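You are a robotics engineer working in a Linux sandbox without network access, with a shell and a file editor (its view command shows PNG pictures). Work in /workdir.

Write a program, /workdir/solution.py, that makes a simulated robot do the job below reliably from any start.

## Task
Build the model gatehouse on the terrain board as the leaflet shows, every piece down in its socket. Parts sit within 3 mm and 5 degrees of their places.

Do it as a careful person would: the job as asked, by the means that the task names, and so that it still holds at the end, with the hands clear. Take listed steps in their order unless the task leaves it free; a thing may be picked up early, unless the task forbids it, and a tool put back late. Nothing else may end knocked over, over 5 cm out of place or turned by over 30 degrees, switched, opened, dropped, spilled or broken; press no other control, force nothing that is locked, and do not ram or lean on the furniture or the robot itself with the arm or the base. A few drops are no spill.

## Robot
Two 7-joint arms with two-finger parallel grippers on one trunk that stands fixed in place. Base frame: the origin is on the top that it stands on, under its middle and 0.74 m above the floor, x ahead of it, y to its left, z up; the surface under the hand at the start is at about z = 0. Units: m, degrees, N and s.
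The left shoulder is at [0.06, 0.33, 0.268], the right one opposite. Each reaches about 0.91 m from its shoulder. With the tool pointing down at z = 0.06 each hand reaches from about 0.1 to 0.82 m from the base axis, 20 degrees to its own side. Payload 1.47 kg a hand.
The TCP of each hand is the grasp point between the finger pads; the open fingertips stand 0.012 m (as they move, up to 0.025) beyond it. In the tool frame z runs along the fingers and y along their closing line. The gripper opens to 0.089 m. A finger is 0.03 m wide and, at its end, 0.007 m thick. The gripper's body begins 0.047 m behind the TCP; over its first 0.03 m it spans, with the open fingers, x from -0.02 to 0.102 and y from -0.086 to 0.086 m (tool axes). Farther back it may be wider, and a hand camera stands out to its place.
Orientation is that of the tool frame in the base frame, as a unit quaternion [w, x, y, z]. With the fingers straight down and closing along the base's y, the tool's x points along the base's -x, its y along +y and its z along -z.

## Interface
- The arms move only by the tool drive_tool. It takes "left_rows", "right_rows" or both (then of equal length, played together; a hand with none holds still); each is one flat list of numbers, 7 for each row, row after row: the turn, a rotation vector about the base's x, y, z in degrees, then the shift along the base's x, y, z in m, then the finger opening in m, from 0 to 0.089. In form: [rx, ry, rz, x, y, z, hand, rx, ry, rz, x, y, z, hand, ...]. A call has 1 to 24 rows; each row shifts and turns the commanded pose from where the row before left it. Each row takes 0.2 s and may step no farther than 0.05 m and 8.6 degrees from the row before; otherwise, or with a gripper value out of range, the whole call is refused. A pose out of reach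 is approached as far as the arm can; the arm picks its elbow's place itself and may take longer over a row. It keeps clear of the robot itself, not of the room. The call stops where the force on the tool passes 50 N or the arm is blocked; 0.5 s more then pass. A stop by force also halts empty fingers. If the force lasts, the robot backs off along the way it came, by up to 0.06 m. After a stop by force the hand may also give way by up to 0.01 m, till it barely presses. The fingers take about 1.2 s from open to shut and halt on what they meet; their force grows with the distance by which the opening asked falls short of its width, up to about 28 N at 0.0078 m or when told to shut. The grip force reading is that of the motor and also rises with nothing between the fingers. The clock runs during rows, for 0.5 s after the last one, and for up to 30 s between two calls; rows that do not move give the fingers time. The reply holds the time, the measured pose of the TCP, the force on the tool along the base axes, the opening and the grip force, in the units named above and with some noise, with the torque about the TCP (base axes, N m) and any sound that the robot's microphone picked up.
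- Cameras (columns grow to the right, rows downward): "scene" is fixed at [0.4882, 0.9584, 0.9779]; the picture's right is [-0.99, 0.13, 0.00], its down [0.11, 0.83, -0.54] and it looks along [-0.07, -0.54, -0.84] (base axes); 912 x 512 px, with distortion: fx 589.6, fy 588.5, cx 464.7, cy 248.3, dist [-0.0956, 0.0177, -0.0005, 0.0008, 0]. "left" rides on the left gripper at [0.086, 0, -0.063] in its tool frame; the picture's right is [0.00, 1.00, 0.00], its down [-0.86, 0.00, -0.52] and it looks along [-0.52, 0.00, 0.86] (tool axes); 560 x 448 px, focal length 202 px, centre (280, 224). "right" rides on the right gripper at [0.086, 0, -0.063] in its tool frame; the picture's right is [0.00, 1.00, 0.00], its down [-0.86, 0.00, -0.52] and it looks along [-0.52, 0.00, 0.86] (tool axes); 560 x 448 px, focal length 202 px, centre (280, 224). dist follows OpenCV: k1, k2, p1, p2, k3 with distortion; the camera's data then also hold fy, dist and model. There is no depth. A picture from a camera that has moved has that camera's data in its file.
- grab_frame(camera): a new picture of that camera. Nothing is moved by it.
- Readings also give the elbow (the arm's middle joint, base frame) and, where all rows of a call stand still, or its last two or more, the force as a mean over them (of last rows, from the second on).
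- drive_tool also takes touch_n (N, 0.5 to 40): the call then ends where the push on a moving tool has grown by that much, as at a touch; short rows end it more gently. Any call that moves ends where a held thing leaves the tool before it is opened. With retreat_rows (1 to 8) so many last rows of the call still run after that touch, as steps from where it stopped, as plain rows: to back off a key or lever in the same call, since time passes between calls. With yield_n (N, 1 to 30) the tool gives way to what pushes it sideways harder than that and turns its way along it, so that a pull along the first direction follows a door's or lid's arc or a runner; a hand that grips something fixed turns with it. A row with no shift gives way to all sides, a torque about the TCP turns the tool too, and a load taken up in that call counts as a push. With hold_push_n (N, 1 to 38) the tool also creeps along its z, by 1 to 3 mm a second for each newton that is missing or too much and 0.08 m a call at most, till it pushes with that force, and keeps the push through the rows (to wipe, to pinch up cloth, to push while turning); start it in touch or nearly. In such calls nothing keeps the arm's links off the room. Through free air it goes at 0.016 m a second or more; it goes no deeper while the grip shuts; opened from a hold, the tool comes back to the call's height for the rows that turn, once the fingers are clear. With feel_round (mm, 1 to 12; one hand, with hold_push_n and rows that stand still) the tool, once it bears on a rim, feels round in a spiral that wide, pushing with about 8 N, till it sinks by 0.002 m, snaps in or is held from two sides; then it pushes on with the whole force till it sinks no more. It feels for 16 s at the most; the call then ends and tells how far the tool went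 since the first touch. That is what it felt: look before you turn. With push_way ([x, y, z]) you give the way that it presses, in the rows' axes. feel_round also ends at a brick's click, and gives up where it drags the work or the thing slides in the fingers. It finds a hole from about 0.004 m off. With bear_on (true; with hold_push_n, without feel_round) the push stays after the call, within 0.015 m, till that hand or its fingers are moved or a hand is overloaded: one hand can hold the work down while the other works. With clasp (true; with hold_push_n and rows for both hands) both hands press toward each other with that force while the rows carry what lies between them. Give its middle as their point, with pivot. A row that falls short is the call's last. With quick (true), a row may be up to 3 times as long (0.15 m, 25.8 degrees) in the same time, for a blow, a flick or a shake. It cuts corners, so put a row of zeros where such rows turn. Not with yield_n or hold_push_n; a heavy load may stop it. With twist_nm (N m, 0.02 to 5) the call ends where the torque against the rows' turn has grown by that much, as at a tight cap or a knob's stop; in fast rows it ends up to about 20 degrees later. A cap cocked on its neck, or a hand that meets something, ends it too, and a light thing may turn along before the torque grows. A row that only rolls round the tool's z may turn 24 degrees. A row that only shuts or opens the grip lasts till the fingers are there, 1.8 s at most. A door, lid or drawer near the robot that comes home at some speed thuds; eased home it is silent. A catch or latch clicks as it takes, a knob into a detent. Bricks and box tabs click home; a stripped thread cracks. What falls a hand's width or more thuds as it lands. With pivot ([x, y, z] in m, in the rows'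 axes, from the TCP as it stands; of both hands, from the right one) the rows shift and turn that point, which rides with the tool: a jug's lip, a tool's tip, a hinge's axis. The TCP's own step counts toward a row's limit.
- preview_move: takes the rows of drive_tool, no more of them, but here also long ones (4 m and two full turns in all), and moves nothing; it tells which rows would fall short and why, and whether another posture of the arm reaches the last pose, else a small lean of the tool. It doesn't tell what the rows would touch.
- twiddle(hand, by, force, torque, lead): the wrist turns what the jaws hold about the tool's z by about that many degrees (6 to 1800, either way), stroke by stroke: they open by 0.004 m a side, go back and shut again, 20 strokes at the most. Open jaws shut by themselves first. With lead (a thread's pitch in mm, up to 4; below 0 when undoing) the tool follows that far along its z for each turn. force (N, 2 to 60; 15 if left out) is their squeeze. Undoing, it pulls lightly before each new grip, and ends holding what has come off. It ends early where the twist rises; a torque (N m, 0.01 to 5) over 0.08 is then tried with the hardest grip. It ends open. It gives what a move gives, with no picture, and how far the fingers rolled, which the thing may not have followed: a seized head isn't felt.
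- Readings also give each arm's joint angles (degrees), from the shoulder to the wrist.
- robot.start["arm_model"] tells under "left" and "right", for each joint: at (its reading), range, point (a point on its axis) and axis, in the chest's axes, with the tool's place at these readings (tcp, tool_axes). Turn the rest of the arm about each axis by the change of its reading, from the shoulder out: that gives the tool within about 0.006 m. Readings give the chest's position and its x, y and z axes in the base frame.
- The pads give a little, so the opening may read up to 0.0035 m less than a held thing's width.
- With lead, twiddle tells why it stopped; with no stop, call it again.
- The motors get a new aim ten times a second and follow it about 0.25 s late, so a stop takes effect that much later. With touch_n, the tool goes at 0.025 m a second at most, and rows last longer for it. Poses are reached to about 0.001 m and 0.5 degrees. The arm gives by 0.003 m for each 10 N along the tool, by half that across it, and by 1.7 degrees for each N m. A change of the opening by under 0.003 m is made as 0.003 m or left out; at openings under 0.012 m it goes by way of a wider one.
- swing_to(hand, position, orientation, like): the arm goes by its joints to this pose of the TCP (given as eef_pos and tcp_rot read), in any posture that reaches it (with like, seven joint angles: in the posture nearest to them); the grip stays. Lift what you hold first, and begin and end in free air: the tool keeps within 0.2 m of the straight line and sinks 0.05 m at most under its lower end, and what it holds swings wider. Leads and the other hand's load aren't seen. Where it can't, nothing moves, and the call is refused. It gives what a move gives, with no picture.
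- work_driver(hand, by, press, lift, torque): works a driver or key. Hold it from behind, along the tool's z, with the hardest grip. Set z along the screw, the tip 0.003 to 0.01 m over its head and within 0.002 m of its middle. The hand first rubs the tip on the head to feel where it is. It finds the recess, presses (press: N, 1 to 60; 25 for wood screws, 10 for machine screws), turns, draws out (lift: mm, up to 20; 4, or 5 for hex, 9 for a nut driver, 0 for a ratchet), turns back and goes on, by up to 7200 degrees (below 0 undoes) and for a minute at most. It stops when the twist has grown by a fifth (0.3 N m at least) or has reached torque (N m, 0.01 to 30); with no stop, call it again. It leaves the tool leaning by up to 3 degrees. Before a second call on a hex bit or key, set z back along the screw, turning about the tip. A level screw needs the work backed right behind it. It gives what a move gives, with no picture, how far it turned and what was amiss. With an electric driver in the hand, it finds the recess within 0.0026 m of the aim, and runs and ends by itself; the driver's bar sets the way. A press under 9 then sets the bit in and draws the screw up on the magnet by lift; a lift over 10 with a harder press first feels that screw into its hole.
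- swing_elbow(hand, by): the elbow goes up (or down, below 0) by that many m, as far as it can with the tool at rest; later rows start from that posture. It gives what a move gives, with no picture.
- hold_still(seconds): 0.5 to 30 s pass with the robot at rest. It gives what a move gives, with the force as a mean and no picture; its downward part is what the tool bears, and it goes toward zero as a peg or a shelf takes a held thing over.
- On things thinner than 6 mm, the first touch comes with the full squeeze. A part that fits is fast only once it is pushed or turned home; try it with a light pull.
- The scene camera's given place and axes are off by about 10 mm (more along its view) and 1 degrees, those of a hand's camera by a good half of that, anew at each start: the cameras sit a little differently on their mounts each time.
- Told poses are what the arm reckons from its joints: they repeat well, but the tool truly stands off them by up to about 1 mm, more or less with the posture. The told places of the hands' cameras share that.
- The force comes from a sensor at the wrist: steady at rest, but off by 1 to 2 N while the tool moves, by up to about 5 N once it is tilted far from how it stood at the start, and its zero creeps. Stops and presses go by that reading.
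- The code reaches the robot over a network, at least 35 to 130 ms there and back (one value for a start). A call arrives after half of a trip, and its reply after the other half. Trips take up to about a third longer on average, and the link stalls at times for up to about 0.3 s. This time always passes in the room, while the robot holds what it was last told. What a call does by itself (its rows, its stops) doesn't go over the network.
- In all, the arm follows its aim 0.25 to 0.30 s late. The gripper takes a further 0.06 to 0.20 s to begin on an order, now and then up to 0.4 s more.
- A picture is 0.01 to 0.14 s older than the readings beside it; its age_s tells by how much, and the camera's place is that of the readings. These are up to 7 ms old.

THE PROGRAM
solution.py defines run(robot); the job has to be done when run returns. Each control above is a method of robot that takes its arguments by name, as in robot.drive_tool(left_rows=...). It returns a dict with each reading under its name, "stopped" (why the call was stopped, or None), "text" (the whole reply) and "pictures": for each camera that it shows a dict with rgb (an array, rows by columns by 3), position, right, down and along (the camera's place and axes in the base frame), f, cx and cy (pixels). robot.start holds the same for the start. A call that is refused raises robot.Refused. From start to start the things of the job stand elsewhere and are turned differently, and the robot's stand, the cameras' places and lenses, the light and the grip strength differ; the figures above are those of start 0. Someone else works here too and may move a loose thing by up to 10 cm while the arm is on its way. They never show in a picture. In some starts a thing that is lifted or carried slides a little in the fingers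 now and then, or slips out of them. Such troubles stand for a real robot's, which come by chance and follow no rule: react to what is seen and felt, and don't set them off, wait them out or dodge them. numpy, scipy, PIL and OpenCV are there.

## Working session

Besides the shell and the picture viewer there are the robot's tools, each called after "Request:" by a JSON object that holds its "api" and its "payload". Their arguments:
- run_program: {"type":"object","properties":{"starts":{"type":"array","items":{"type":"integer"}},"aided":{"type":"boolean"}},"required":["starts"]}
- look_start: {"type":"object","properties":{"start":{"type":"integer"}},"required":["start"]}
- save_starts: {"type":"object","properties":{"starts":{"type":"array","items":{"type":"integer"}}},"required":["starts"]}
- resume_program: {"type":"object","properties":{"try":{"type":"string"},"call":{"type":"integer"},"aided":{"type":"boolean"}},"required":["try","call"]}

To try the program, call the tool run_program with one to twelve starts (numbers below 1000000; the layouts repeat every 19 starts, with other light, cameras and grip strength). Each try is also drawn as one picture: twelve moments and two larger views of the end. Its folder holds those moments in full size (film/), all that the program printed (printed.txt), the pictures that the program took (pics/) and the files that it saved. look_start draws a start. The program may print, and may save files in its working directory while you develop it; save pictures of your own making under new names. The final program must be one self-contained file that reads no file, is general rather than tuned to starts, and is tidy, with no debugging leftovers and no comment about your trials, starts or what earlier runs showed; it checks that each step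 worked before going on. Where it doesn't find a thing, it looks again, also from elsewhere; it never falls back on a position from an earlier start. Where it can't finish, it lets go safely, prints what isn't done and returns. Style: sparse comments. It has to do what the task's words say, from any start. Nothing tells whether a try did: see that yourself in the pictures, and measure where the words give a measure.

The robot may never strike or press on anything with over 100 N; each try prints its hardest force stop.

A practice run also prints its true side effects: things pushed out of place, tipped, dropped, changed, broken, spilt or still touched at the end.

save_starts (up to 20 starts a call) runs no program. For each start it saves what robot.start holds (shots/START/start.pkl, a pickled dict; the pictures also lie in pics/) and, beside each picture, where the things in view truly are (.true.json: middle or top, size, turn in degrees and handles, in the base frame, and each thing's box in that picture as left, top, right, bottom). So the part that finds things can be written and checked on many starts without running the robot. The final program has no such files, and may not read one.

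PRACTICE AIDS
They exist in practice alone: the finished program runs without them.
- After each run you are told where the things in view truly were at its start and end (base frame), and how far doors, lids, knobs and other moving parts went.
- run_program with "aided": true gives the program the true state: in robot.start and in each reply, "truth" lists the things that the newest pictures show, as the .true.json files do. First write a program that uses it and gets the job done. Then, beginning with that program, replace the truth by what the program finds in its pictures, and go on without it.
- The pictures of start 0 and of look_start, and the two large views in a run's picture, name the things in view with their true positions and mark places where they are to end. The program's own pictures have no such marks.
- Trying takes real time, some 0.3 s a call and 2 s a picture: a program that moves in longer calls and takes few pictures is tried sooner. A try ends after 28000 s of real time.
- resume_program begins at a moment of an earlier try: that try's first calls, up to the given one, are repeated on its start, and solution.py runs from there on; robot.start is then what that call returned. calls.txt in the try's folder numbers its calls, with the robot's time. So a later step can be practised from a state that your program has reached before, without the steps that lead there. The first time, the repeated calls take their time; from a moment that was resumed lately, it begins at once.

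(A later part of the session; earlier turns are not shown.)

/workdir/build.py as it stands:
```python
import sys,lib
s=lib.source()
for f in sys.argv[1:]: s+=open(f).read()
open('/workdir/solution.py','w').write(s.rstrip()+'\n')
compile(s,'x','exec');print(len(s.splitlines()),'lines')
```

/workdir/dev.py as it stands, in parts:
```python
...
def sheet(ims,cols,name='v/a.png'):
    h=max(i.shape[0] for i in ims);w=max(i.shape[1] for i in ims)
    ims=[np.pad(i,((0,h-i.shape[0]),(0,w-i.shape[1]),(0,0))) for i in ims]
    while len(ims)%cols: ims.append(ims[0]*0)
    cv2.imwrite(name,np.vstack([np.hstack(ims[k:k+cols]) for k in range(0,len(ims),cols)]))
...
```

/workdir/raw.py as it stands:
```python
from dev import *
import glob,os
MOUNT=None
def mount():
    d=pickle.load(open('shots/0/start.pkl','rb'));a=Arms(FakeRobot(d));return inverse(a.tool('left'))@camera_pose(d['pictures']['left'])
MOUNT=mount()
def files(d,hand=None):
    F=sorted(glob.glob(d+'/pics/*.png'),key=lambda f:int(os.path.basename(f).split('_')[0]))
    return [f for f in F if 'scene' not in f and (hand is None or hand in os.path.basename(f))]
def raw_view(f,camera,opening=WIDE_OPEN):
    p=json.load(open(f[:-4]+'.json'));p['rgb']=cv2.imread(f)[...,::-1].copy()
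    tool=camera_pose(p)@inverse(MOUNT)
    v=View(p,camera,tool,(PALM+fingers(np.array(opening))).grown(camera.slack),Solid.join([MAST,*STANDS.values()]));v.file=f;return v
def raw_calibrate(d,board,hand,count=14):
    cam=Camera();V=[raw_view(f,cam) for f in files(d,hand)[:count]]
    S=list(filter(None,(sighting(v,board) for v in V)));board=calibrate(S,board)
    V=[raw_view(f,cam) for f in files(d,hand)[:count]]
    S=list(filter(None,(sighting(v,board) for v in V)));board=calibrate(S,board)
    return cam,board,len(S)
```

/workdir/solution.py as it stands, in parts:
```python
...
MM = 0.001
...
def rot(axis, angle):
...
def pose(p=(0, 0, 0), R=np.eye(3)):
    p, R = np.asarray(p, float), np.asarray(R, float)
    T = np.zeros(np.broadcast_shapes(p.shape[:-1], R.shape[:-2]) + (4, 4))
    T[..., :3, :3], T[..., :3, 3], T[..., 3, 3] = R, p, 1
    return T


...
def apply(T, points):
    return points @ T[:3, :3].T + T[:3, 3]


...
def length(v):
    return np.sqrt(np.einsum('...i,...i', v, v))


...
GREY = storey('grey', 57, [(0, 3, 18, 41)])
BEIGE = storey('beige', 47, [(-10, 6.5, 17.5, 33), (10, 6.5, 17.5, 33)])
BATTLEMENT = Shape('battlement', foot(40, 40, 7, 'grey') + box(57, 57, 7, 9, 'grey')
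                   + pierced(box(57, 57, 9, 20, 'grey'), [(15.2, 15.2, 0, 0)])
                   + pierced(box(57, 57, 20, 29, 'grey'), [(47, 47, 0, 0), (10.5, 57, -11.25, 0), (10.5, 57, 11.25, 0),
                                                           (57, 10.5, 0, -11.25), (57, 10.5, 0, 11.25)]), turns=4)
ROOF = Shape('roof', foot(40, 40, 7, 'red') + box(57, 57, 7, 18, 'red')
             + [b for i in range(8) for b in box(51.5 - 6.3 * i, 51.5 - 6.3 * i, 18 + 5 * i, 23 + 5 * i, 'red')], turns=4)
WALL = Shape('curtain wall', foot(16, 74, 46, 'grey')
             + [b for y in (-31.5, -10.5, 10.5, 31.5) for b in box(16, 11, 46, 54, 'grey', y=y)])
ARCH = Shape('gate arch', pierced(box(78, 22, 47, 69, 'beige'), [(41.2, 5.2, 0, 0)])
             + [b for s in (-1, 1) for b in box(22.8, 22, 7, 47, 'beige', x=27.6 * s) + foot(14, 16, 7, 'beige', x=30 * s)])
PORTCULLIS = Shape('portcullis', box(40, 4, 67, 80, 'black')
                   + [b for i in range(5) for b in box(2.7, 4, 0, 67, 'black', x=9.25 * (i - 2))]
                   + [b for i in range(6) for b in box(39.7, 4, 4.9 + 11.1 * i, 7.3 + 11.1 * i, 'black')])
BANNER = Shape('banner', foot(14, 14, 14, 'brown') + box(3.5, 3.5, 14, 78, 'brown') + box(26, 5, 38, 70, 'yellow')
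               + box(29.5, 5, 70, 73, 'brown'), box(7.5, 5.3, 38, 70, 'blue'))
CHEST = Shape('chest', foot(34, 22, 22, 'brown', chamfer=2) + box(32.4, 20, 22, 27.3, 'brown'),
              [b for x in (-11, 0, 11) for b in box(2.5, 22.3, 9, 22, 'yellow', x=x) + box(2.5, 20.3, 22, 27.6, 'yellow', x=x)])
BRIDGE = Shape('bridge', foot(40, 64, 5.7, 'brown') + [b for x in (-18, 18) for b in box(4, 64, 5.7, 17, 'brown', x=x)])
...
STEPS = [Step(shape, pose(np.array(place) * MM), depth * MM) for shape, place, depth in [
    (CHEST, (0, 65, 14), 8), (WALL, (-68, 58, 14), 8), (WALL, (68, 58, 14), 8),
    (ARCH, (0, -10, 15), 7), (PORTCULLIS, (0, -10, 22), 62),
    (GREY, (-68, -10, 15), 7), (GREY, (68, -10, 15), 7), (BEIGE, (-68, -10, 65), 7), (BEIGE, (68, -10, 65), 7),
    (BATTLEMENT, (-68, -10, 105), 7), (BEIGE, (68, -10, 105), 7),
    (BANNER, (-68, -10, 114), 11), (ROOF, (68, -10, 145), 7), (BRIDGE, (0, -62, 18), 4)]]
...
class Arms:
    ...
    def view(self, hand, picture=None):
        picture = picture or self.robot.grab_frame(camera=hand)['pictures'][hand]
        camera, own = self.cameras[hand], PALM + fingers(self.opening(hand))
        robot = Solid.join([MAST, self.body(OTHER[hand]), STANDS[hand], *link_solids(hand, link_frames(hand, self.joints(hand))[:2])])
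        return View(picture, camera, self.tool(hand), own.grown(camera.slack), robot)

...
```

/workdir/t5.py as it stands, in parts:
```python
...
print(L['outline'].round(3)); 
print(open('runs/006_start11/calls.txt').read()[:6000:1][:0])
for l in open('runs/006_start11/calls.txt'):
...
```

Request:
{"api": "resume_program", "payload": {"try": "050_start20070", "call": 443, "aided": true}}

```text
start 20070: the program ran to its end; ended at 787 s after 0 calls; force stops 0; side effects: none; picture: runs/051_start20070/film.png
truly, at the start (base frame, m): grey tower storey middle [0.149, 0.203, 0.029], turned 99.0 degrees; grey tower storey middle [0.5, -0.178, 0.029], turned -24.0 degrees; beige tower storey middle [0.422, 0.41, 0.024], turned -3.0 degrees; beige tower storey middle [0.092, -0.145, 0.024], turned -6.0 degrees; beige tower storey middle [0.106, -0.064, 0.024], turned -65.0 degrees; battlement middle [0.383, 0.286, 0.015], turned 42.0 degrees; yellow banner middle [0.278, 0.376, 0.039], turned -151.0 degrees; red roof middle [0.51, -0.341, 0.029], turned 49.0 degrees; gate arch middle [0.347, 0.499, 0.035], turned -96.0 degrees; curtain wall middle [0.503, 0.149, 0.027], turned -160.0 degrees; curtain wall middle [0.35, -0.35, 0.027], turned -81.0 degrees; wooden bridge middle [0.485, -0.037, 0.009], turned -9.0 degrees; treasure chest middle [0.355, -0.211, 0.014], turned -33.0 degrees; gatehouse leaflet middle [0.667, -0.021, 0.133], turned -91.0 degrees; terrain board middle [0.315, 0.05, 0.011], turned -90.0 degrees; slotted block middle [0.209, 0.301, 0.012], turned -56.0 degrees
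truly, at the end (base frame, m): grey tower storey middle [0.079, 0.172, 0.026], turned 158.0 degrees; grey tower storey middle [0.305, 0.118, 0.044], turned 90.0 degrees; beige tower storey middle [0.422, 0.41, 0.024], turned -3.0 degrees; beige tower storey middle [0.092, -0.145, 0.024], turned -6.0 degrees; beige tower storey middle [0.106, -0.064, 0.024], turned -65.0 degrees; battlement middle [0.383, 0.286, 0.015], turned 42.0 degrees; yellow banner middle [0.278, 0.376, 0.039], turned -151.0 degrees; red roof middle [0.51, -0.341, 0.029], turned 49.0 degrees; gate arch middle [0.306, 0.049, 0.05], turned -90.0 degrees; portcullis middle [0.306, 0.049, 0.062], turned 90.0 degrees; curtain wall middle [0.373, 0.118, 0.041], turned 90.0 degrees; curtain wall middle [0.373, -0.019, 0.041], turned 90.0 degrees; wooden bridge middle [0.485, -0.037, 0.009], turned -9.0 degrees; treasure chest middle [0.381, 0.05, 0.028], turned -90.0 degrees; slotted block middle [0.209, 0.301, 0.012], turned -58.0 degrees; terrain board middle [0.315, 0.05, 0.011], turned -90.0 degrees
787.3 None [[80.3, -39.9, -32.3, 134.8, -13.2, 95.1, 59.9], [-43.0, -29.7, -1.2, 109.6, -0.5, 100.1, 0.8], [0.2526, 0.1768, 0.2838], [-0.072, 0.99, 0.021, -0.116], [-0.3, -0.4, -0.3]] time_s: 787.3
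left_eef_pos: [0.2526, 0.1768, 0.2838]
left_tcp_rot: [-0.072, 0.99, 0.021, -0.116]
left_contact_force: [-0.3, -0.4, -0.3]
left_moment: [0.03, -0.02, -0.02]
left_grip_width: 0.07
left_grip_force: 0.1
left_joint angles: [80.3, -39.9, -32.3, 134.8, -13.2, 95.1, 59.9]
left_elbow: [0.0621,
```

Request:
{"api": "resume_program", "payload": {"try": "050_start20070", "call": 469, "aided": true}}

```text
start 20070: the program ran to its end; ended at 842 s after 0 calls; force stops 0; side effects: gh low0 is still touched; picture: runs/052_start20070/film.png
truly, at the start (base frame, m): grey tower storey middle [0.149, 0.203, 0.029], turned 99.0 degrees; grey tower storey middle [0.5, -0.178, 0.029], turned -24.0 degrees; beige tower storey middle [0.422, 0.41, 0.024], turned -3.0 degrees; beige tower storey middle [0.092, -0.145, 0.024], turned -6.0 degrees; beige tower storey middle [0.106, -0.064, 0.024], turned -65.0 degrees; battlement middle [0.383, 0.286, 0.015], turned 42.0 degrees; yellow banner middle [0.278, 0.376, 0.039], turned -151.0 degrees; red roof middle [0.51, -0.341, 0.029], turned 49.0 degrees; gate arch middle [0.347, 0.499, 0.035], turned -96.0 degrees; curtain wall middle [0.503, 0.149, 0.027], turned -160.0 degrees; curtain wall middle [0.35, -0.35, 0.027], turned -81.0 degrees; wooden bridge middle [0.485, -0.037, 0.009], turned -9.0 degrees; treasure chest middle [0.355, -0.211, 0.014], turned -33.0 degrees; gatehouse leaflet middle [0.667, -0.021, 0.133], turned -91.0 degrees; terrain board middle [0.315, 0.05, 0.011], turned -90.0 degrees; slotted block middle [0.209, 0.301, 0.012], turned -56.0 degrees
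truly, at the end (base frame, m): grey tower storey middle [0.146, -0.012, 0.515], turned -127.0 degrees; grey tower storey middle [0.305, 0.118, 0.044], turned 90.0 degrees; beige tower storey middle [0.422, 0.41, 0.024], turned -3.0 degrees; beige tower storey middle [0.092, -0.145, 0.024], turned -6.0 degrees; beige tower storey middle [0.106, -0.064, 0.024], turned -65.0 degrees; battlement middle [0.383, 0.286, 0.015], turned 42.0 degrees; yellow banner middle [0.278, 0.376, 0.039], turned -151.0 degrees; red roof middle [0.51, -0.341, 0.029], turned 49.0 degrees; gate arch middle [0.306, 0.049, 0.05], turned -90.0 degrees; portcullis middle [0.306, 0.049, 0.062], turned 90.0 degrees; curtain wall middle [0.373, 0.118, 0.041], turned 90.0 degrees; curtain wall middle [0.373, -0.019, 0.041], turned 90.0 degrees; wooden bridge middle [0.485, -0.037, 0.009], turned -9.0 degrees; treasure chest middle [0.381, 0.05, 0.028], turned -90.0 degrees
842.1 None [[60.1, -44.7, -17.4, 138.4, 69.0, 76.6, -89.0], [-43.0, -29.7, -1.2, 109.6, -0.5, 100.1, 0.8], [0.1503, -0.0055, 0.512], [-0.584, -0.37, 0.668, -0.274], [0.3, -0.5, -0.4]] time_s: 842.1
left_eef_pos: [0.1503, -0.0055, 0.512]
left_tcp_rot: [-0.584, -0.37, 0.668, -0.274]
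left_contact_force: [0.3, -0.5, -0.4]
left_moment: [-0.02, -0.01, -0.03]
left_grip_width: 0.0519
left_grip_force: 27.6
left_joint angles: [60.1, -44.7, -17.4, 138.4, 69.0, 76.6, -89.0]
left_elbow: [-0.0
```

```bash
cd /workdir && python3 build.py && md5sum solution.py
```

```text
2071 lines
e415d0e315912c0e46dfcb9b95a4f0a1  solution.py
```

Request:
{"api": "run_program", "payload": {"starts": [30030,30051,30075,30095,30099]}}

```text
start 30030: the program ran to its end; ended at 1001 s after 538 calls; force stops 0; side effects: none; picture: runs/053_start30030/film.png
truly, at the start (base frame, m): grey tower storey middle [0.23, 0.361, 0.029], turned 82.0 degrees; grey tower storey middle [0.268, -0.124, 0.029], turned 120.0 degrees; beige tower storey middle [0.443, 0.429, 0.024], turned 176.0 degrees; beige tower storey middle [0.075, -0.101, 0.024], turned 56.0 degrees; beige tower storey middle [-0.027, -0.145, 0.024], turned 34.0 degrees; battlement middle [0.491, 0.204, 0.015], turned -97.0 degrees; yellow banner middle [0.636, 0.272, 0.039], turned 115.0 degrees; red roof middle [-0.013, 0.128, 0.029], turned -42.0 degrees; gate arch middle [0.52, 0.1, 0.035], turned 13.0 degrees; portcullis middle [0.348, 0.277, 0.044], turned -131.0 degrees; curtain wall middle [0.41, 0.241, 0.027], turned -9.0 degrees; curtain wall middle [0.109, -0.021, 0.027], turned 35.0 degrees; wooden bridge middle [0.288, -0.32, 0.009], turned -22.0 degrees; gatehouse leaflet middle [0.507, -0.121, 0.133], turned -136.0 degrees; slotted block middle [0.349, 0.276, 0.012], turned -131.0 degrees; terrain board middle [0.258, 0.095, 0.011], turned -135.0 degrees
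truly, at the end (base frame, m): grey tower storey middle [0.203, 0.054, 0.044], turned -45.0 degrees; grey tower storey middle [0.3, 0.15, 0.044], turned 135.0 degrees; beige tower storey middle [0.3, 0.151, 0.089], turned 45.0 degrees; beige tower storey middle [0.203, 0.054, 0.089], turned 45.0 degrees; beige tower storey middle [0.203, 0.054, 0.129], turned -135.0 degrees; battlement middle [0.3, 0.151, 0.12], turned -44.0 degrees; yellow banner middle [0.3, 0.151, 0.153], turned -134.0 degrees; red roof middle [0.203, 0.054, 0.174], turned 45.0 degrees; gate arch middle [0.251, 0.102, 0.05], turned -135.0 degrees; portcullis middle [0.251, 0.101, 0.062], turned -135.0 degrees; curtain wall middle [0.348, 0.102, 0.041], turned 45.0 degrees; curtain wall middle [0.25, 0.006, 0.041], turned 45.0 degrees; wooden bridge middle [0.214, 0.139, 0.027], turned 45.0 degrees; treasure chest middle [0.304, 0.049, 0.028], turned -135.0 degrees; gatehouse leaflet middle [0.507, -0.121, 0.133], turned -136.0 degrees; masking tape middle [0.233, -0.516, 0.013], turned -120.0 degrees
Trouble: the curtain wall slipped out of the fingers.
Trouble: the curtain wall slipped out of the fingers.
All pieces are in their sockets.

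start 30051: the program ran to its end; ended at 1028 s after 604 calls; force stops 0; side effects: none; picture: runs/053_start30051/film.png
truly, at the start (base frame, m): grey tower storey middle [0.348, 0.223, 0.029], turned -161.0 degrees; grey tower storey middle [0.48, -0.168, 0.029], turned 22.0 degrees; beige tower storey middle [0.206, 0.416, 0.024], turned 164.0 degrees; beige tower storey middle [0.229, -0.426, 0.024], turned 48.0 degrees; beige tower storey middle [0.441, -0.44, 0.024], turned -17.0 degrees; battlement middle [0.504, -0.007, 0.015], turned -44.0 degrees; yellow banner middle [0.212, 0.348, 0.039], turned 173.0 degrees; red roof middle [0.557, -0.309, 0.029], turned -27.0 degrees; gate arch middle [0.303, 0.353, 0.035], turned 44.0 degrees; portcullis middle [0.136, 0.129, 0.044], turned -106.0 degrees; curtain wall middle [0.189, 0.23, 0.027], turned -97.0 degrees; curtain wall middle [0.352, -0.513, 0.027], turned -21.0 degrees; wooden bridge middle [0.384, -0.244, 0.009], turned -66.0 degrees; treasure chest middle [0.324, -0.342, 0.014], turned 87.0 degrees; terrain board middle [0.315, -0.05, 0.011], turned -90.0 degrees; gatehouse leaflet middle [0.686, -0.031, 0.133], turned -82.0 degrees
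truly, at the end (base frame, m): grey tower storey middle [0.306, 0.018, 0.044], turned 0.0 degrees; grey tower storey middle [0.306, -0.118, 0.044], turned 90.0 degrees; beige tower storey middle [0.306, -0.118, 0.129], turned -179.0 degrees; beige tower storey middle [0.306, -0.118, 0.089], turned -180.0 degrees; beige tower storey middle [0.306, 0.018, 0.089], turned 90.0 degrees; battlement middle [0.306, 0.018, 0.12], turned 180.0 degrees; yellow banner middle [0.307, 0.018, 0.153], turned 89.0 degrees; red roof middle [0.306, -0.118, 0.174], turned 1.0 degrees; gate arch middle [0.305, -0.05, 0.05], turned 91.0 degrees; portcullis middle [0.305, -0.051, 0.062], turned -89.0 degrees; curtain wall middle [0.374, -0.118, 0.041], turned 90.0 degrees; curtain wall middle [0.373, 0.018, 0.041], turned 90.0 degrees; wooden bridge middle [0.252, -0.05, 0.027], turned 90.0 degrees; treasure chest middle [0.38, -0.051, 0.028], turned 90.0 degrees
Trouble: the curtain wall slipped out of the fingers.
Trouble: the beige storey is not where it was.
All pieces are in their sockets.

start 30075: the program ran to its end; ended at 872 s after 529 calls; force stops 0; side effects: none; picture: runs/053_start30075/film.png
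truly, at the start (base frame, m): grey tower storey middle [0.413, 0.312, 0.029], turned -18.0 degrees; grey tower storey middle [0.375, -0.159, 0.029], turned -28.0 degrees; beige tower storey middle [0.489, 0.485, 0.024], turned 180.0 degrees; beige tower storey middle [0.359, -0.291, 0.024], turned 150.0 degrees; beige tower storey middle [0.478, 0.052, 0.024], turned 163.0 degrees; battlement middle [0.175, 0.392, 0.015], turned -166.0 degrees; yellow banner middle [0.501, 0.147, 0.039], turned -102.0 degrees; red roof middle [0.482, -0.096, 0.029], turned -71.0 degrees; gate arch middle [0.241, 0.26, 0.035], turned -26.0 degrees; portcullis middle [0.281, 0.374, 0.044], turned -78.0 degrees; curtain wall middle [0.496, 0.216, 0.027], turned -106.0 degrees; curtain wall middle [0.491, -0.308, 0.027], turned 15.0 degrees; wooden bridge middle [0.281, -0.213, 0.009], turned 167.0 degrees; treasure chest middle [0.057, -0.221, 0.014], turned 11.0 degrees; slotted block middle [0.282, 0.374, 0.012], turned -78.0 degrees; gatehouse leaflet middle [0.692, 0.021, 0.133], turned -94.0 degrees
truly, at the end (base frame, m): grey tower storey middle [0.306, 0.117, 0.044], turned 89.0 degrees; grey tower storey middle [0.305, -0.018, 0.044], turned -90.0 degrees; beige tower storey middle [0.305, -0.019, 0.089], turned 90.0 degrees; beige tower storey middle [0.305, -0.019, 0.129], turned 90.0 degrees; beige tower storey middle [0.306, 0.116, 0.089], turned -1.0 degrees; battlement middle [0.306, 0.116, 0.12], turned -91.0 degrees; yellow banner middle [0.306, 0.116, 0.153], turned 89.0 degrees; red roof middle [0.305, -0.02, 0.174], turned -89.0 degrees; gate arch middle [0.305, 0.049, 0.05], turned 89.0 degrees; portcullis middle [0.305, 0.049, 0.062], turned -91.0 degrees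; curtain wall middle [0.372, -0.019, 0.041], turned -90.0 degrees; curtain wall middle [0.374, 0.117, 0.041], turned -91.0 degrees; wooden bridge middle [0.252, 0.049, 0.027], turned 90.0 degrees; treasure chest middle [0.38, 0.049, 0.028], turned 89.0 degrees
All pieces are in their sockets.

start 30095: the program ran to its end; ended at 1423 s after 824 calls; force stops 0; side effects: none; picture: runs/053_start30095/film.png
truly, at the start (base frame, m): grey tower storey middle [0.149, 0.137, 0.029], turned -174.0 degrees; grey tower storey middle [0.482, -0.14, 0.029], turned 33.0 degrees; beige tower storey middle [0.466, 0.146, 0.024], turned -36.0 degrees; beige tower storey middle [0.375, -0.246, 0.024], turned -80.0 degrees; beige tower storey middle [0.363, -0.354, 0.024], turned -83.0 degrees; battlement middle [0.502, -0.037, 0.015], turned -164.0 degrees; yellow banner middle [0.17, 0.243, 0.039], turned 128.0 degrees; red roof middle [0.476, -0.42, 0.029], turned -158.0 degrees; gate arch middle [0.368, 0.178, 0.035], turned -56.0 degrees; portcullis middle [0.391, 0.279, 0.044], turned -63.0 degrees; curtain wall middle [0.367, 0.366, 0.027], turned 127.0 degrees; curtain wall middle [0.283, -0.455, 0.027], turned -94.0 degrees; wooden bridge middle [0.258, -0.337, 0.009], turned 22.0 degrees; treasure chest middle [0.14, -0.409, 0.014], turned -65.0 degrees; slotted block middle [0.391, 0.28, 0.012], turned -63.0 degrees; terrain board middle [0.315, -0.05, 0.011], turned -90.0 degrees
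truly, at the end (base frame, m): grey tower storey middle [0.304, -0.118, 0.044], turned -180.0 degrees; grey tower storey middle [0.305, 0.018, 0.044], turned -90.0 degrees; beige tower storey middle [0.305, -0.118, 0.129], turned 0.0 degrees; beige tower storey middle [0.305, 0.019, 0.089], turned -90.0 degrees; beige tower storey middle [0.304, -0.118, 0.089], turned -89.0 degrees; battlement middle [0.305, 0.019, 0.12], turned 90.0 degrees; yellow banner middle [0.304, 0.019, 0.153], turned 90.0 degrees; red roof middle [0.305, -0.118, 0.174], turned -90.0 degrees; gate arch middle [0.305, -0.05, 0.05], turned 91.0 degrees; portcullis middle [0.305, -0.05, 0.062], turned -89.0 degrees; curtain wall middle [0.373, -0.118, 0.041], turned 90.0 degrees; curtain wall middle [0.372, 0.018, 0.041], turned -90.0 degrees; wooden bridge middle [0.253, -0.05, 0.027], turned -90.0 degrees; treasure chest middle [0.381, -0.049, 0.028], turned 90.0 degrees
Trouble: the battlement slipped out of the fingers.
Trouble: the beige storey slipped out of the fingers.
Trouble: the hand met something.
All pieces are in their sockets.

start 30099: the program ran to its end; ended at 1012 s after 561 calls; force stops 0; side effects: none; picture: runs/053_start30099/film.png
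truly, at the start (base frame, m): grey tower storey middle [0.573, 0.233, 0.029], turned 123.0 degrees; grey tower storey middle [0.269, -0.055, 0.029], turned 152.0 degrees; beige tower storey middle [0.579, 0.55, 0.024], turned 80.0 degrees; beige tower storey middle [0.079, 0.179, 0.024], turned -68.0 degrees; beige tower storey middle [0.158, -0.04, 0.024], turned 146.0 degrees; battlement middle [0.718, 0.258, 0.015], turned 166.0 degrees; yellow banner middle [0.592, 0.401, 0.039], turned -128.0 degrees; red roof middle [0.192, -0.273, 0.029], turned 160.0 degrees; gate arch middle [0.514, 0.302, 0.035], turned 105.0 degrees; portcullis middle [0.486, 0.402, 0.044], turned -110.0 degrees; curtain wall middle [0.63, 0.497, 0.027], turned -36.0 degrees; curtain wall middle [0.078, -0.095, 0.027], turned -136.0 degrees; wooden bridge middle [0.214, -0.171, 0.009], turned -37.0 degrees; treasure chest middle [0.004, -0.132, 0.014], turned 86.0 degrees; slotted block middle [0.487, 0.402, 0.012], turned -110.0 degrees; gatehouse leaflet middle [0.611, -0.023, 0.133], turned -137.0 degrees
truly, at the end (base frame, m): grey tower storey middle [0.273, 0.126, 0.044], turned 45.0 degrees; grey tower storey middle [0.37, 0.222, 0.044], turned -136.0 degrees; beige tower storey middle [0.273, 0.127, 0.089], turned 45.0 degrees; beige tower storey middle [0.273, 0.127, 0.129], turned -45.0 degrees; beige tower storey middle [0.37, 0.221, 0.089], turned 44.0 degrees; battlement middle [0.371, 0.221, 0.12], turned 134.0 degrees; yellow banner middle [0.371, 0.222, 0.153], turned -137.0 degrees; red roof middle [0.273, 0.127, 0.174], turned 135.0 degrees; gate arch middle [0.322, 0.174, 0.05], turned -136.0 degrees; portcullis middle [0.321, 0.174, 0.062], turned 44.0 degrees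; curtain wall middle [0.321, 0.079, 0.041], turned -135.0 degrees; curtain wall middle [0.418, 0.174, 0.041], turned -135.0 degrees; wooden bridge middle [0.285, 0.211, 0.027], turned 44.0 degrees; treasure chest middle [0.374, 0.121, 0.028], turned -136.0 degrees; gatehouse leaflet middle [0.611, -0.023, 0.133], turned -137.0 degrees; masking tape middle [0.304, -0.445, 0.013], turned -120.0 degrees
Trouble: the grey storey slipped out of the fingers.
All pieces are in their sockets.
```

```bash
cd /workdir && export OMP_NUM_THREADS=1 && cat > t78.py <<'EOF'
from raw import *
E={
20007:"G 344 266 44 -45;G 441 363 44 135;B 441 363 89 -136;B 345 266 129 134;B 345 266 89 135;T 441 364 120 45;F 441 364 153 43;R 346 266 174 134;A 392 315 50 45;P 393 315 62 -135;W 489 315 41 45;W 392 218 41 45;D 356 351 27 45;C 446 262 28 45",
20028:"G 305 281 44 -90;G 305 418 44 89;B 306 281 89 -91;B 306 282 129 89;B 306 418 89 179;T 306 417 120 0;F 306 417 153 89;R 306 283 174 179;A 306 351 50 -90;P 306 350 62 -90;W 373 418 41 -90;W 373 281 41 -90;D 254 350 27 -90;C 381 350 28 90",
20049:"G 305 182 44 0;G 305 318 44 90;B 304 318 89 -1;B 305 182 129 -90;B 306 182 89 -90;T 304 318 120 -91;F 304 318 153 89;R 305 182 174 0;A 305 250 50 -91;P 305 251 62 -91;W 372 182 41 90;W 372 318 41 90;D 252 250 27 90;C 379 250 28 -90",
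20070:"G 306 -18 44 0;G 305 118 44 90;B 306 118 89 -90;B 305 -18 129 0;B 306 -18 89 -90;T 306 118 120 -90;F 306 118 153 -91;R 305 -19 174 0;A 305 50 50 -90;P 306 50 62 90;W 373 118 41 90;W 373 -19 41 90;D 253 50 27 90;C 381 50 28 -90",
20091:"G 302 -16 44 -91;B 302 -17 129 179;B 302 -16 89 -1;T 302 119 120 180;F 302 118 153 -90;R 302 -17 174 -91;A 303 51 50 -90;P 304 51 62 -89;W 371 -16 41 -90;W 371 120 41 -90;D 250 52 27 -90;C 378 52 28 90",
30030:"G 203 54 44 -45;G 300 150 44 135;B 300 151 89 45;B 203 54 89 45;B 203 54 129 -135;T 300 151 120 -44;F 300 151 153 -134;R 203 54 174 45;A 251 102 50 -135;P 251 101 62 -135;W 348 102 41 45;W 250 6 41 45;D 214 139 27 45;C 304 49 28 -135",
30051:"G 306 18 44 0;G 306 -118 44 90;B 306 -118 129 -179;B 306 -118 89 -180;B 306 18 89 90;T 306 18 120 180;F 307 18 153 89;R 306 -118 174 1;A 305 -50 50 91;P 305 -51 62 -89;W 374 -118 41 90;W 373 18 41 90;D 252 -50 27 90;C 380 -51 28 90",
30075:"G 306 117 44 89;G 305 -18 44 -90;B 305 -19 89 90;B 305 -19 129 90;B 306 116 89 -1;T 306 116 120 -91;F 306 116 153 89;R 305 -20 174 -89;A 305 49 50 89;P 305 49 62 -91;W 372 -19 41 -90;W 374 117 41 -91;D 252 49 27 90;C 380 49 28 89",
30095:"G 304 -118 44 -180;G 305 18 44 -90;B 305 -118 129 0;B 305 19 89 -90;B 304 -118 89 -89;T 305 19 120 90;F 304 19 153 90;R 305 -118 174 -90;A 305 -50 50 91;P 305 -50 62 -89;W 373 -118 41 90;W 372 18 41 -90;D 253 -50 27 -90;C 381 -49 28 90",
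30099:"G 273 126 44 45;G 370 222 44 -136;B 273 127 89 45;B 273 127 129 -45;B 370 221 89 44;T 371 221 120 134;F 371 222 153 -137;R 273 127 174 135;A 322 174 50 -136;P 321 174 62 44;W 321 79 41 -135;W 418 174 41 -135;D 285 211 27 44;C 374 121 28 -136"}
K=dict(G=GREY,B=BEIGE,T=BATTLEMENT,F=BANNER,R=ROOF,A=ARCH,P=PORTCULLIS,W=WALL,D=BRIDGE,C=CHEST)
for s,e in E.items():
    P=[(K[w[0]],np.array(w[1:4],float)*MM,float(w[4])) for w in map(str.split,e.split(';'))]
    c,d=P[-1][1],P[-2][1];x0=np.r_[(c+d)[:2]/2,np.arctan2(*(c-d)[1::-1])-np.pi/2]
    def res(x):
        T=pose((*x[:2],0),rot(2,x[2]))
        return np.array([min((p-apply(T@st.place,sh.middle) for st in STEPS if st.shape is sh),key=length) for sh,p,_ in P])
    x=least_squares(lambda x:res(x).ravel()*1000,x0).x;r=res(x)
    ang=[abs((a-np.degrees(x[2])+180/len(sh.turns))%(360/len(sh.turns))-180/len(sh.turns)) for sh,_,a in P]
    print(s,len(P),'worst mm',round(length(r).max()*1000,1),'height',round(abs(r[:,2]).max()*1000,1),'deg',round(max(ang),1))
ims=[]
def add(d,test):
    F=files(d);G=[l.split() for l in open(d+'/calls.txt') if 'grab_frame' in l];F=F[len(F)-len(G):]
    for k,(f,g) in enumerate(zip(F,G)):
        if test(k,len(F),float(g[1])):
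            im=cv2.imread(f);im=(255*(im/255)**.7).astype(np.uint8);im=cv2.resize(im,None,fx=.45,fy=.45,interpolation=cv2.INTER_AREA);cv2.putText(im,f'{d[-5:]} {g[0]} {g[1]}',(3,14),0,.45,(0,255,255),1);ims.append(im)
add('runs/050_start20091',lambda k,n,t:k>=n-7)
add('runs/053_start30095',lambda k,n,t:t>640 and k%3==0)
sheet(ims,7)
EOF
python3 t78.py; md5sum solution.py runs/053_start30099/solution.py runs/050_start20007/solution.py
```

```text
20007 14 worst mm 1.3 height 0.5 deg 2.3
20028 14 worst mm 1.3 height 0.5 deg 1.0
20049 14 worst mm 1.2 height 0.5 deg 1.2
20070 14 worst mm 1.0 height 0.5 deg 0.9
20091 12 worst mm 1.6 height 0.5 deg 1.0
30030 14 worst mm 1.2 height 0.5 deg 1.2
30051 14 worst mm 1.7 height 0.5 deg 1.0
30075 14 worst mm 1.3 height 0.5 deg 1.3
30095 14 worst mm 1.4 height 0.5 deg 1.0
30099 14 worst mm 1.2 height 0.5 deg 1.4
e415d0e315912c0e46dfcb9b95a4f0a1  solution.py
e415d0e315912c0e46dfcb9b95a4f0a1  runs/053_start30099/solution.py
e415d0e315912c0e46dfcb9b95a4f0a1  runs/050_start20007/solution.py
```

View /workdir/v/a.png

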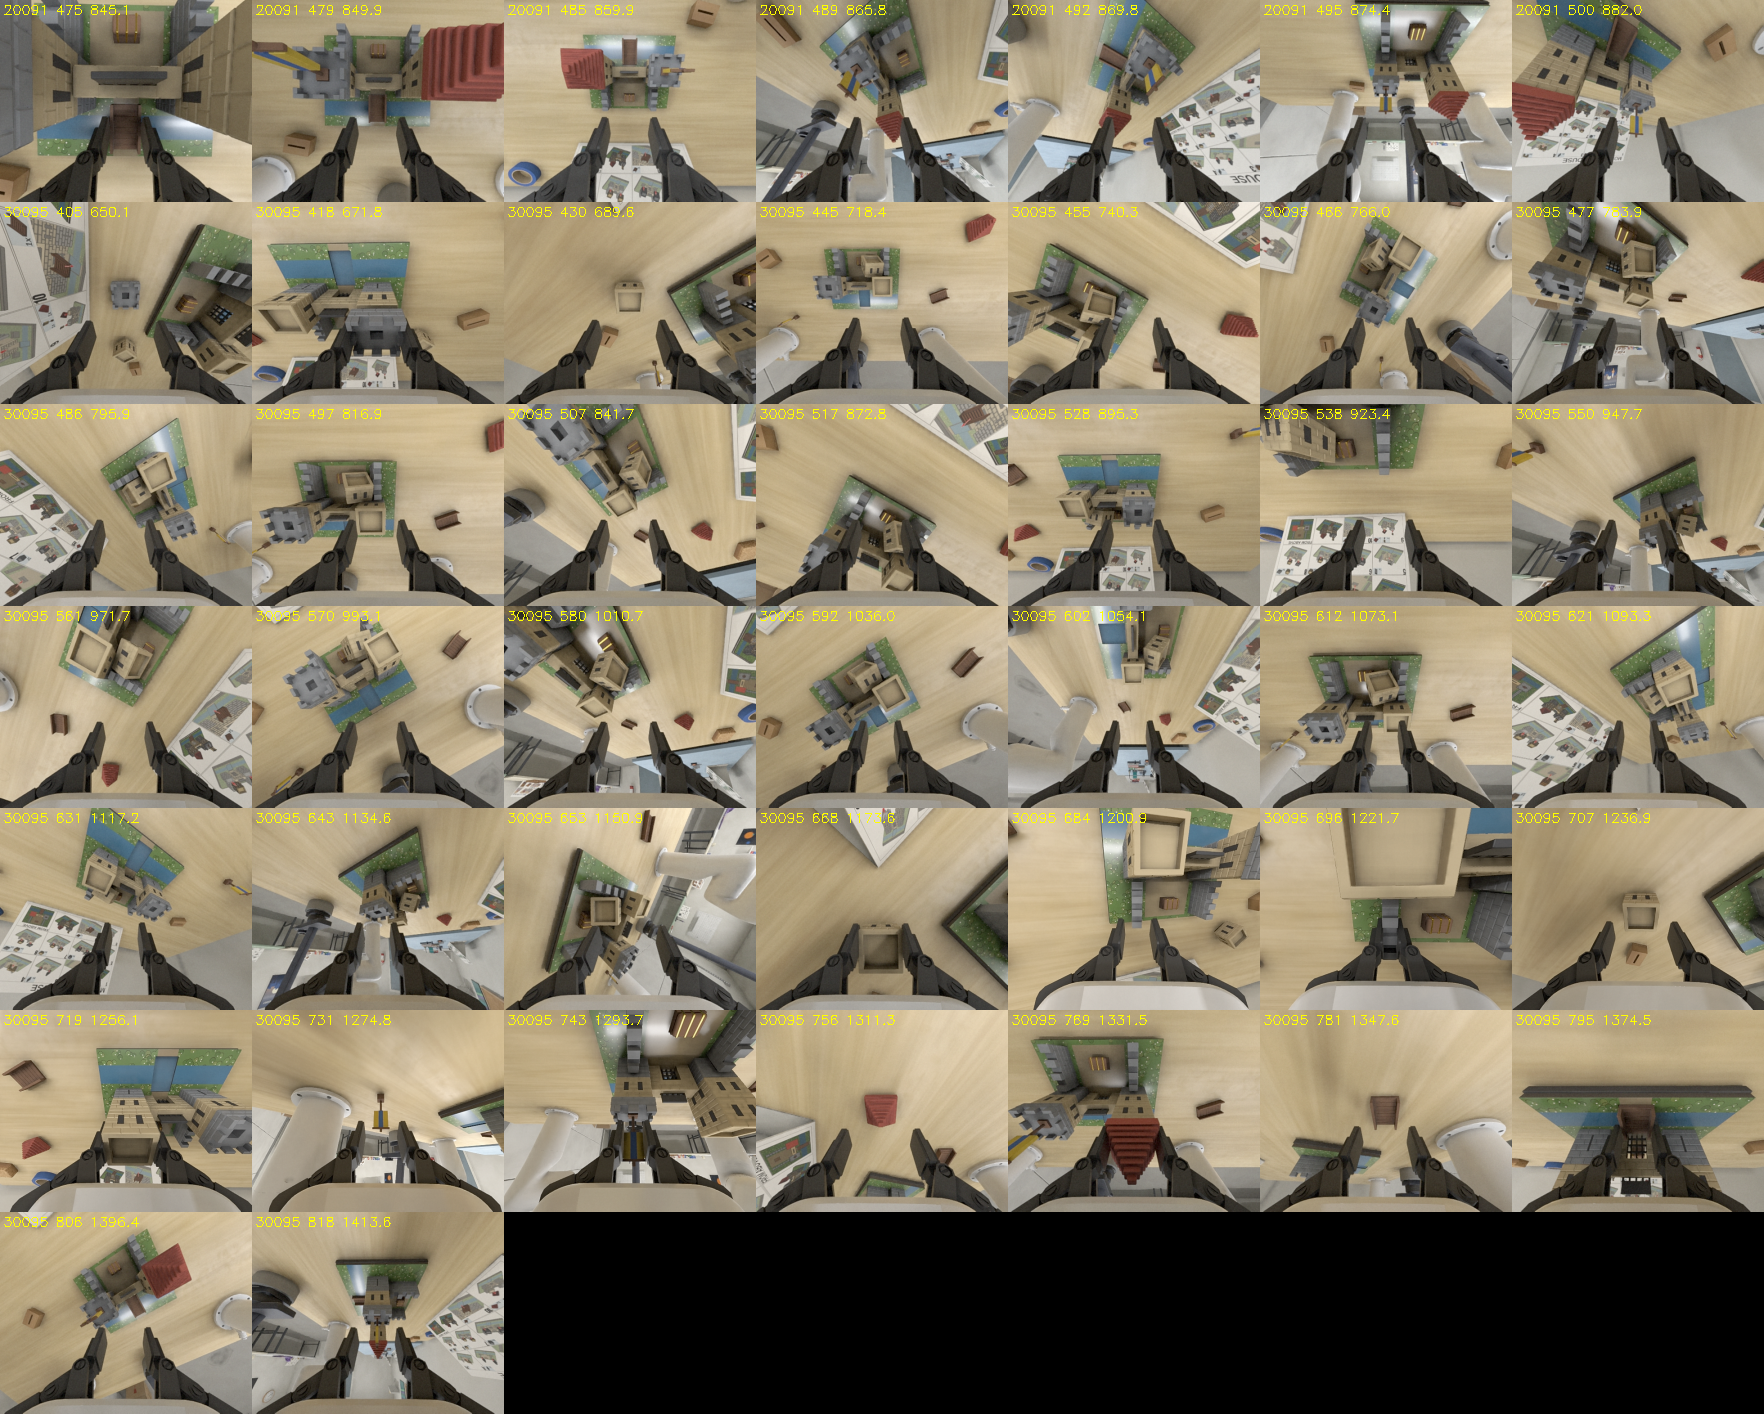

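```bash
cd /workdir && md5sum solution.py && wc -l solution.py && python3 -m py_compile solution.py && echo compiled && grep -nE "open\(|imread|imwrite|pickle|truth|np\.load|np\.save" solution.py; grep -nE "^(import|from) " solution.py; sed -n 1,40p solution.py
```

```text
e415d0e315912c0e46dfcb9b95a4f0a1  solution.py
2071 solution.py
compiled
2:import itertools
3:from collections import Counter, namedtuple
4:from contextlib import suppress
5:from functools import cached_property, lru_cache
7:import cv2
8:import numpy as np
9:from scipy import ndimage
10:from scipy.optimize import least_squares
11:from scipy.sparse.csgraph import dijkstra
12:from scipy.spatial import ConvexHull
13:from scipy.spatial.distance import cdist
14:from scipy.spatial.transform import Rotation
"""Builds the model gatehouse: looks the table over, then picks, places and checks piece by piece."""
import itertools
from collections import Counter, namedtuple
from contextlib import suppress
from functools import cached_property, lru_cache

import cv2
import numpy as np
from scipy import ndimage
from scipy.optimize import least_squares
from scipy.sparse.csgraph import dijkstra
from scipy.spatial import ConvexHull
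from scipy.spatial.distance import cdist
from scipy.spatial.transform import Rotation

HANDS = ('left', 'right')
OTHER = {'left': 'right', 'right': 'left'}
MM = 0.001
DEG = np.pi / 180
UP = np.array([0.0, 0.0, 1.0])
TOOL_DOWN = np.diag([-1.0, 1.0, -1.0])
WIDE_OPEN = 0.089


class Trouble(Exception):
    """A step did not go as planned."""


class Stuck(Exception):
    """The work cannot go on."""


# ---------------------------------------------------------------- geometry

def rot(axis, angle):
    angle = np.asarray(angle, float)
    i, j = (axis + 1) % 3, (axis + 2) % 3
    R = np.zeros(angle.shape + (3, 3))
    R[..., axis, axis] = 1
    R[..., i, i] = R[..., j, j] = np.cos(angle)
```

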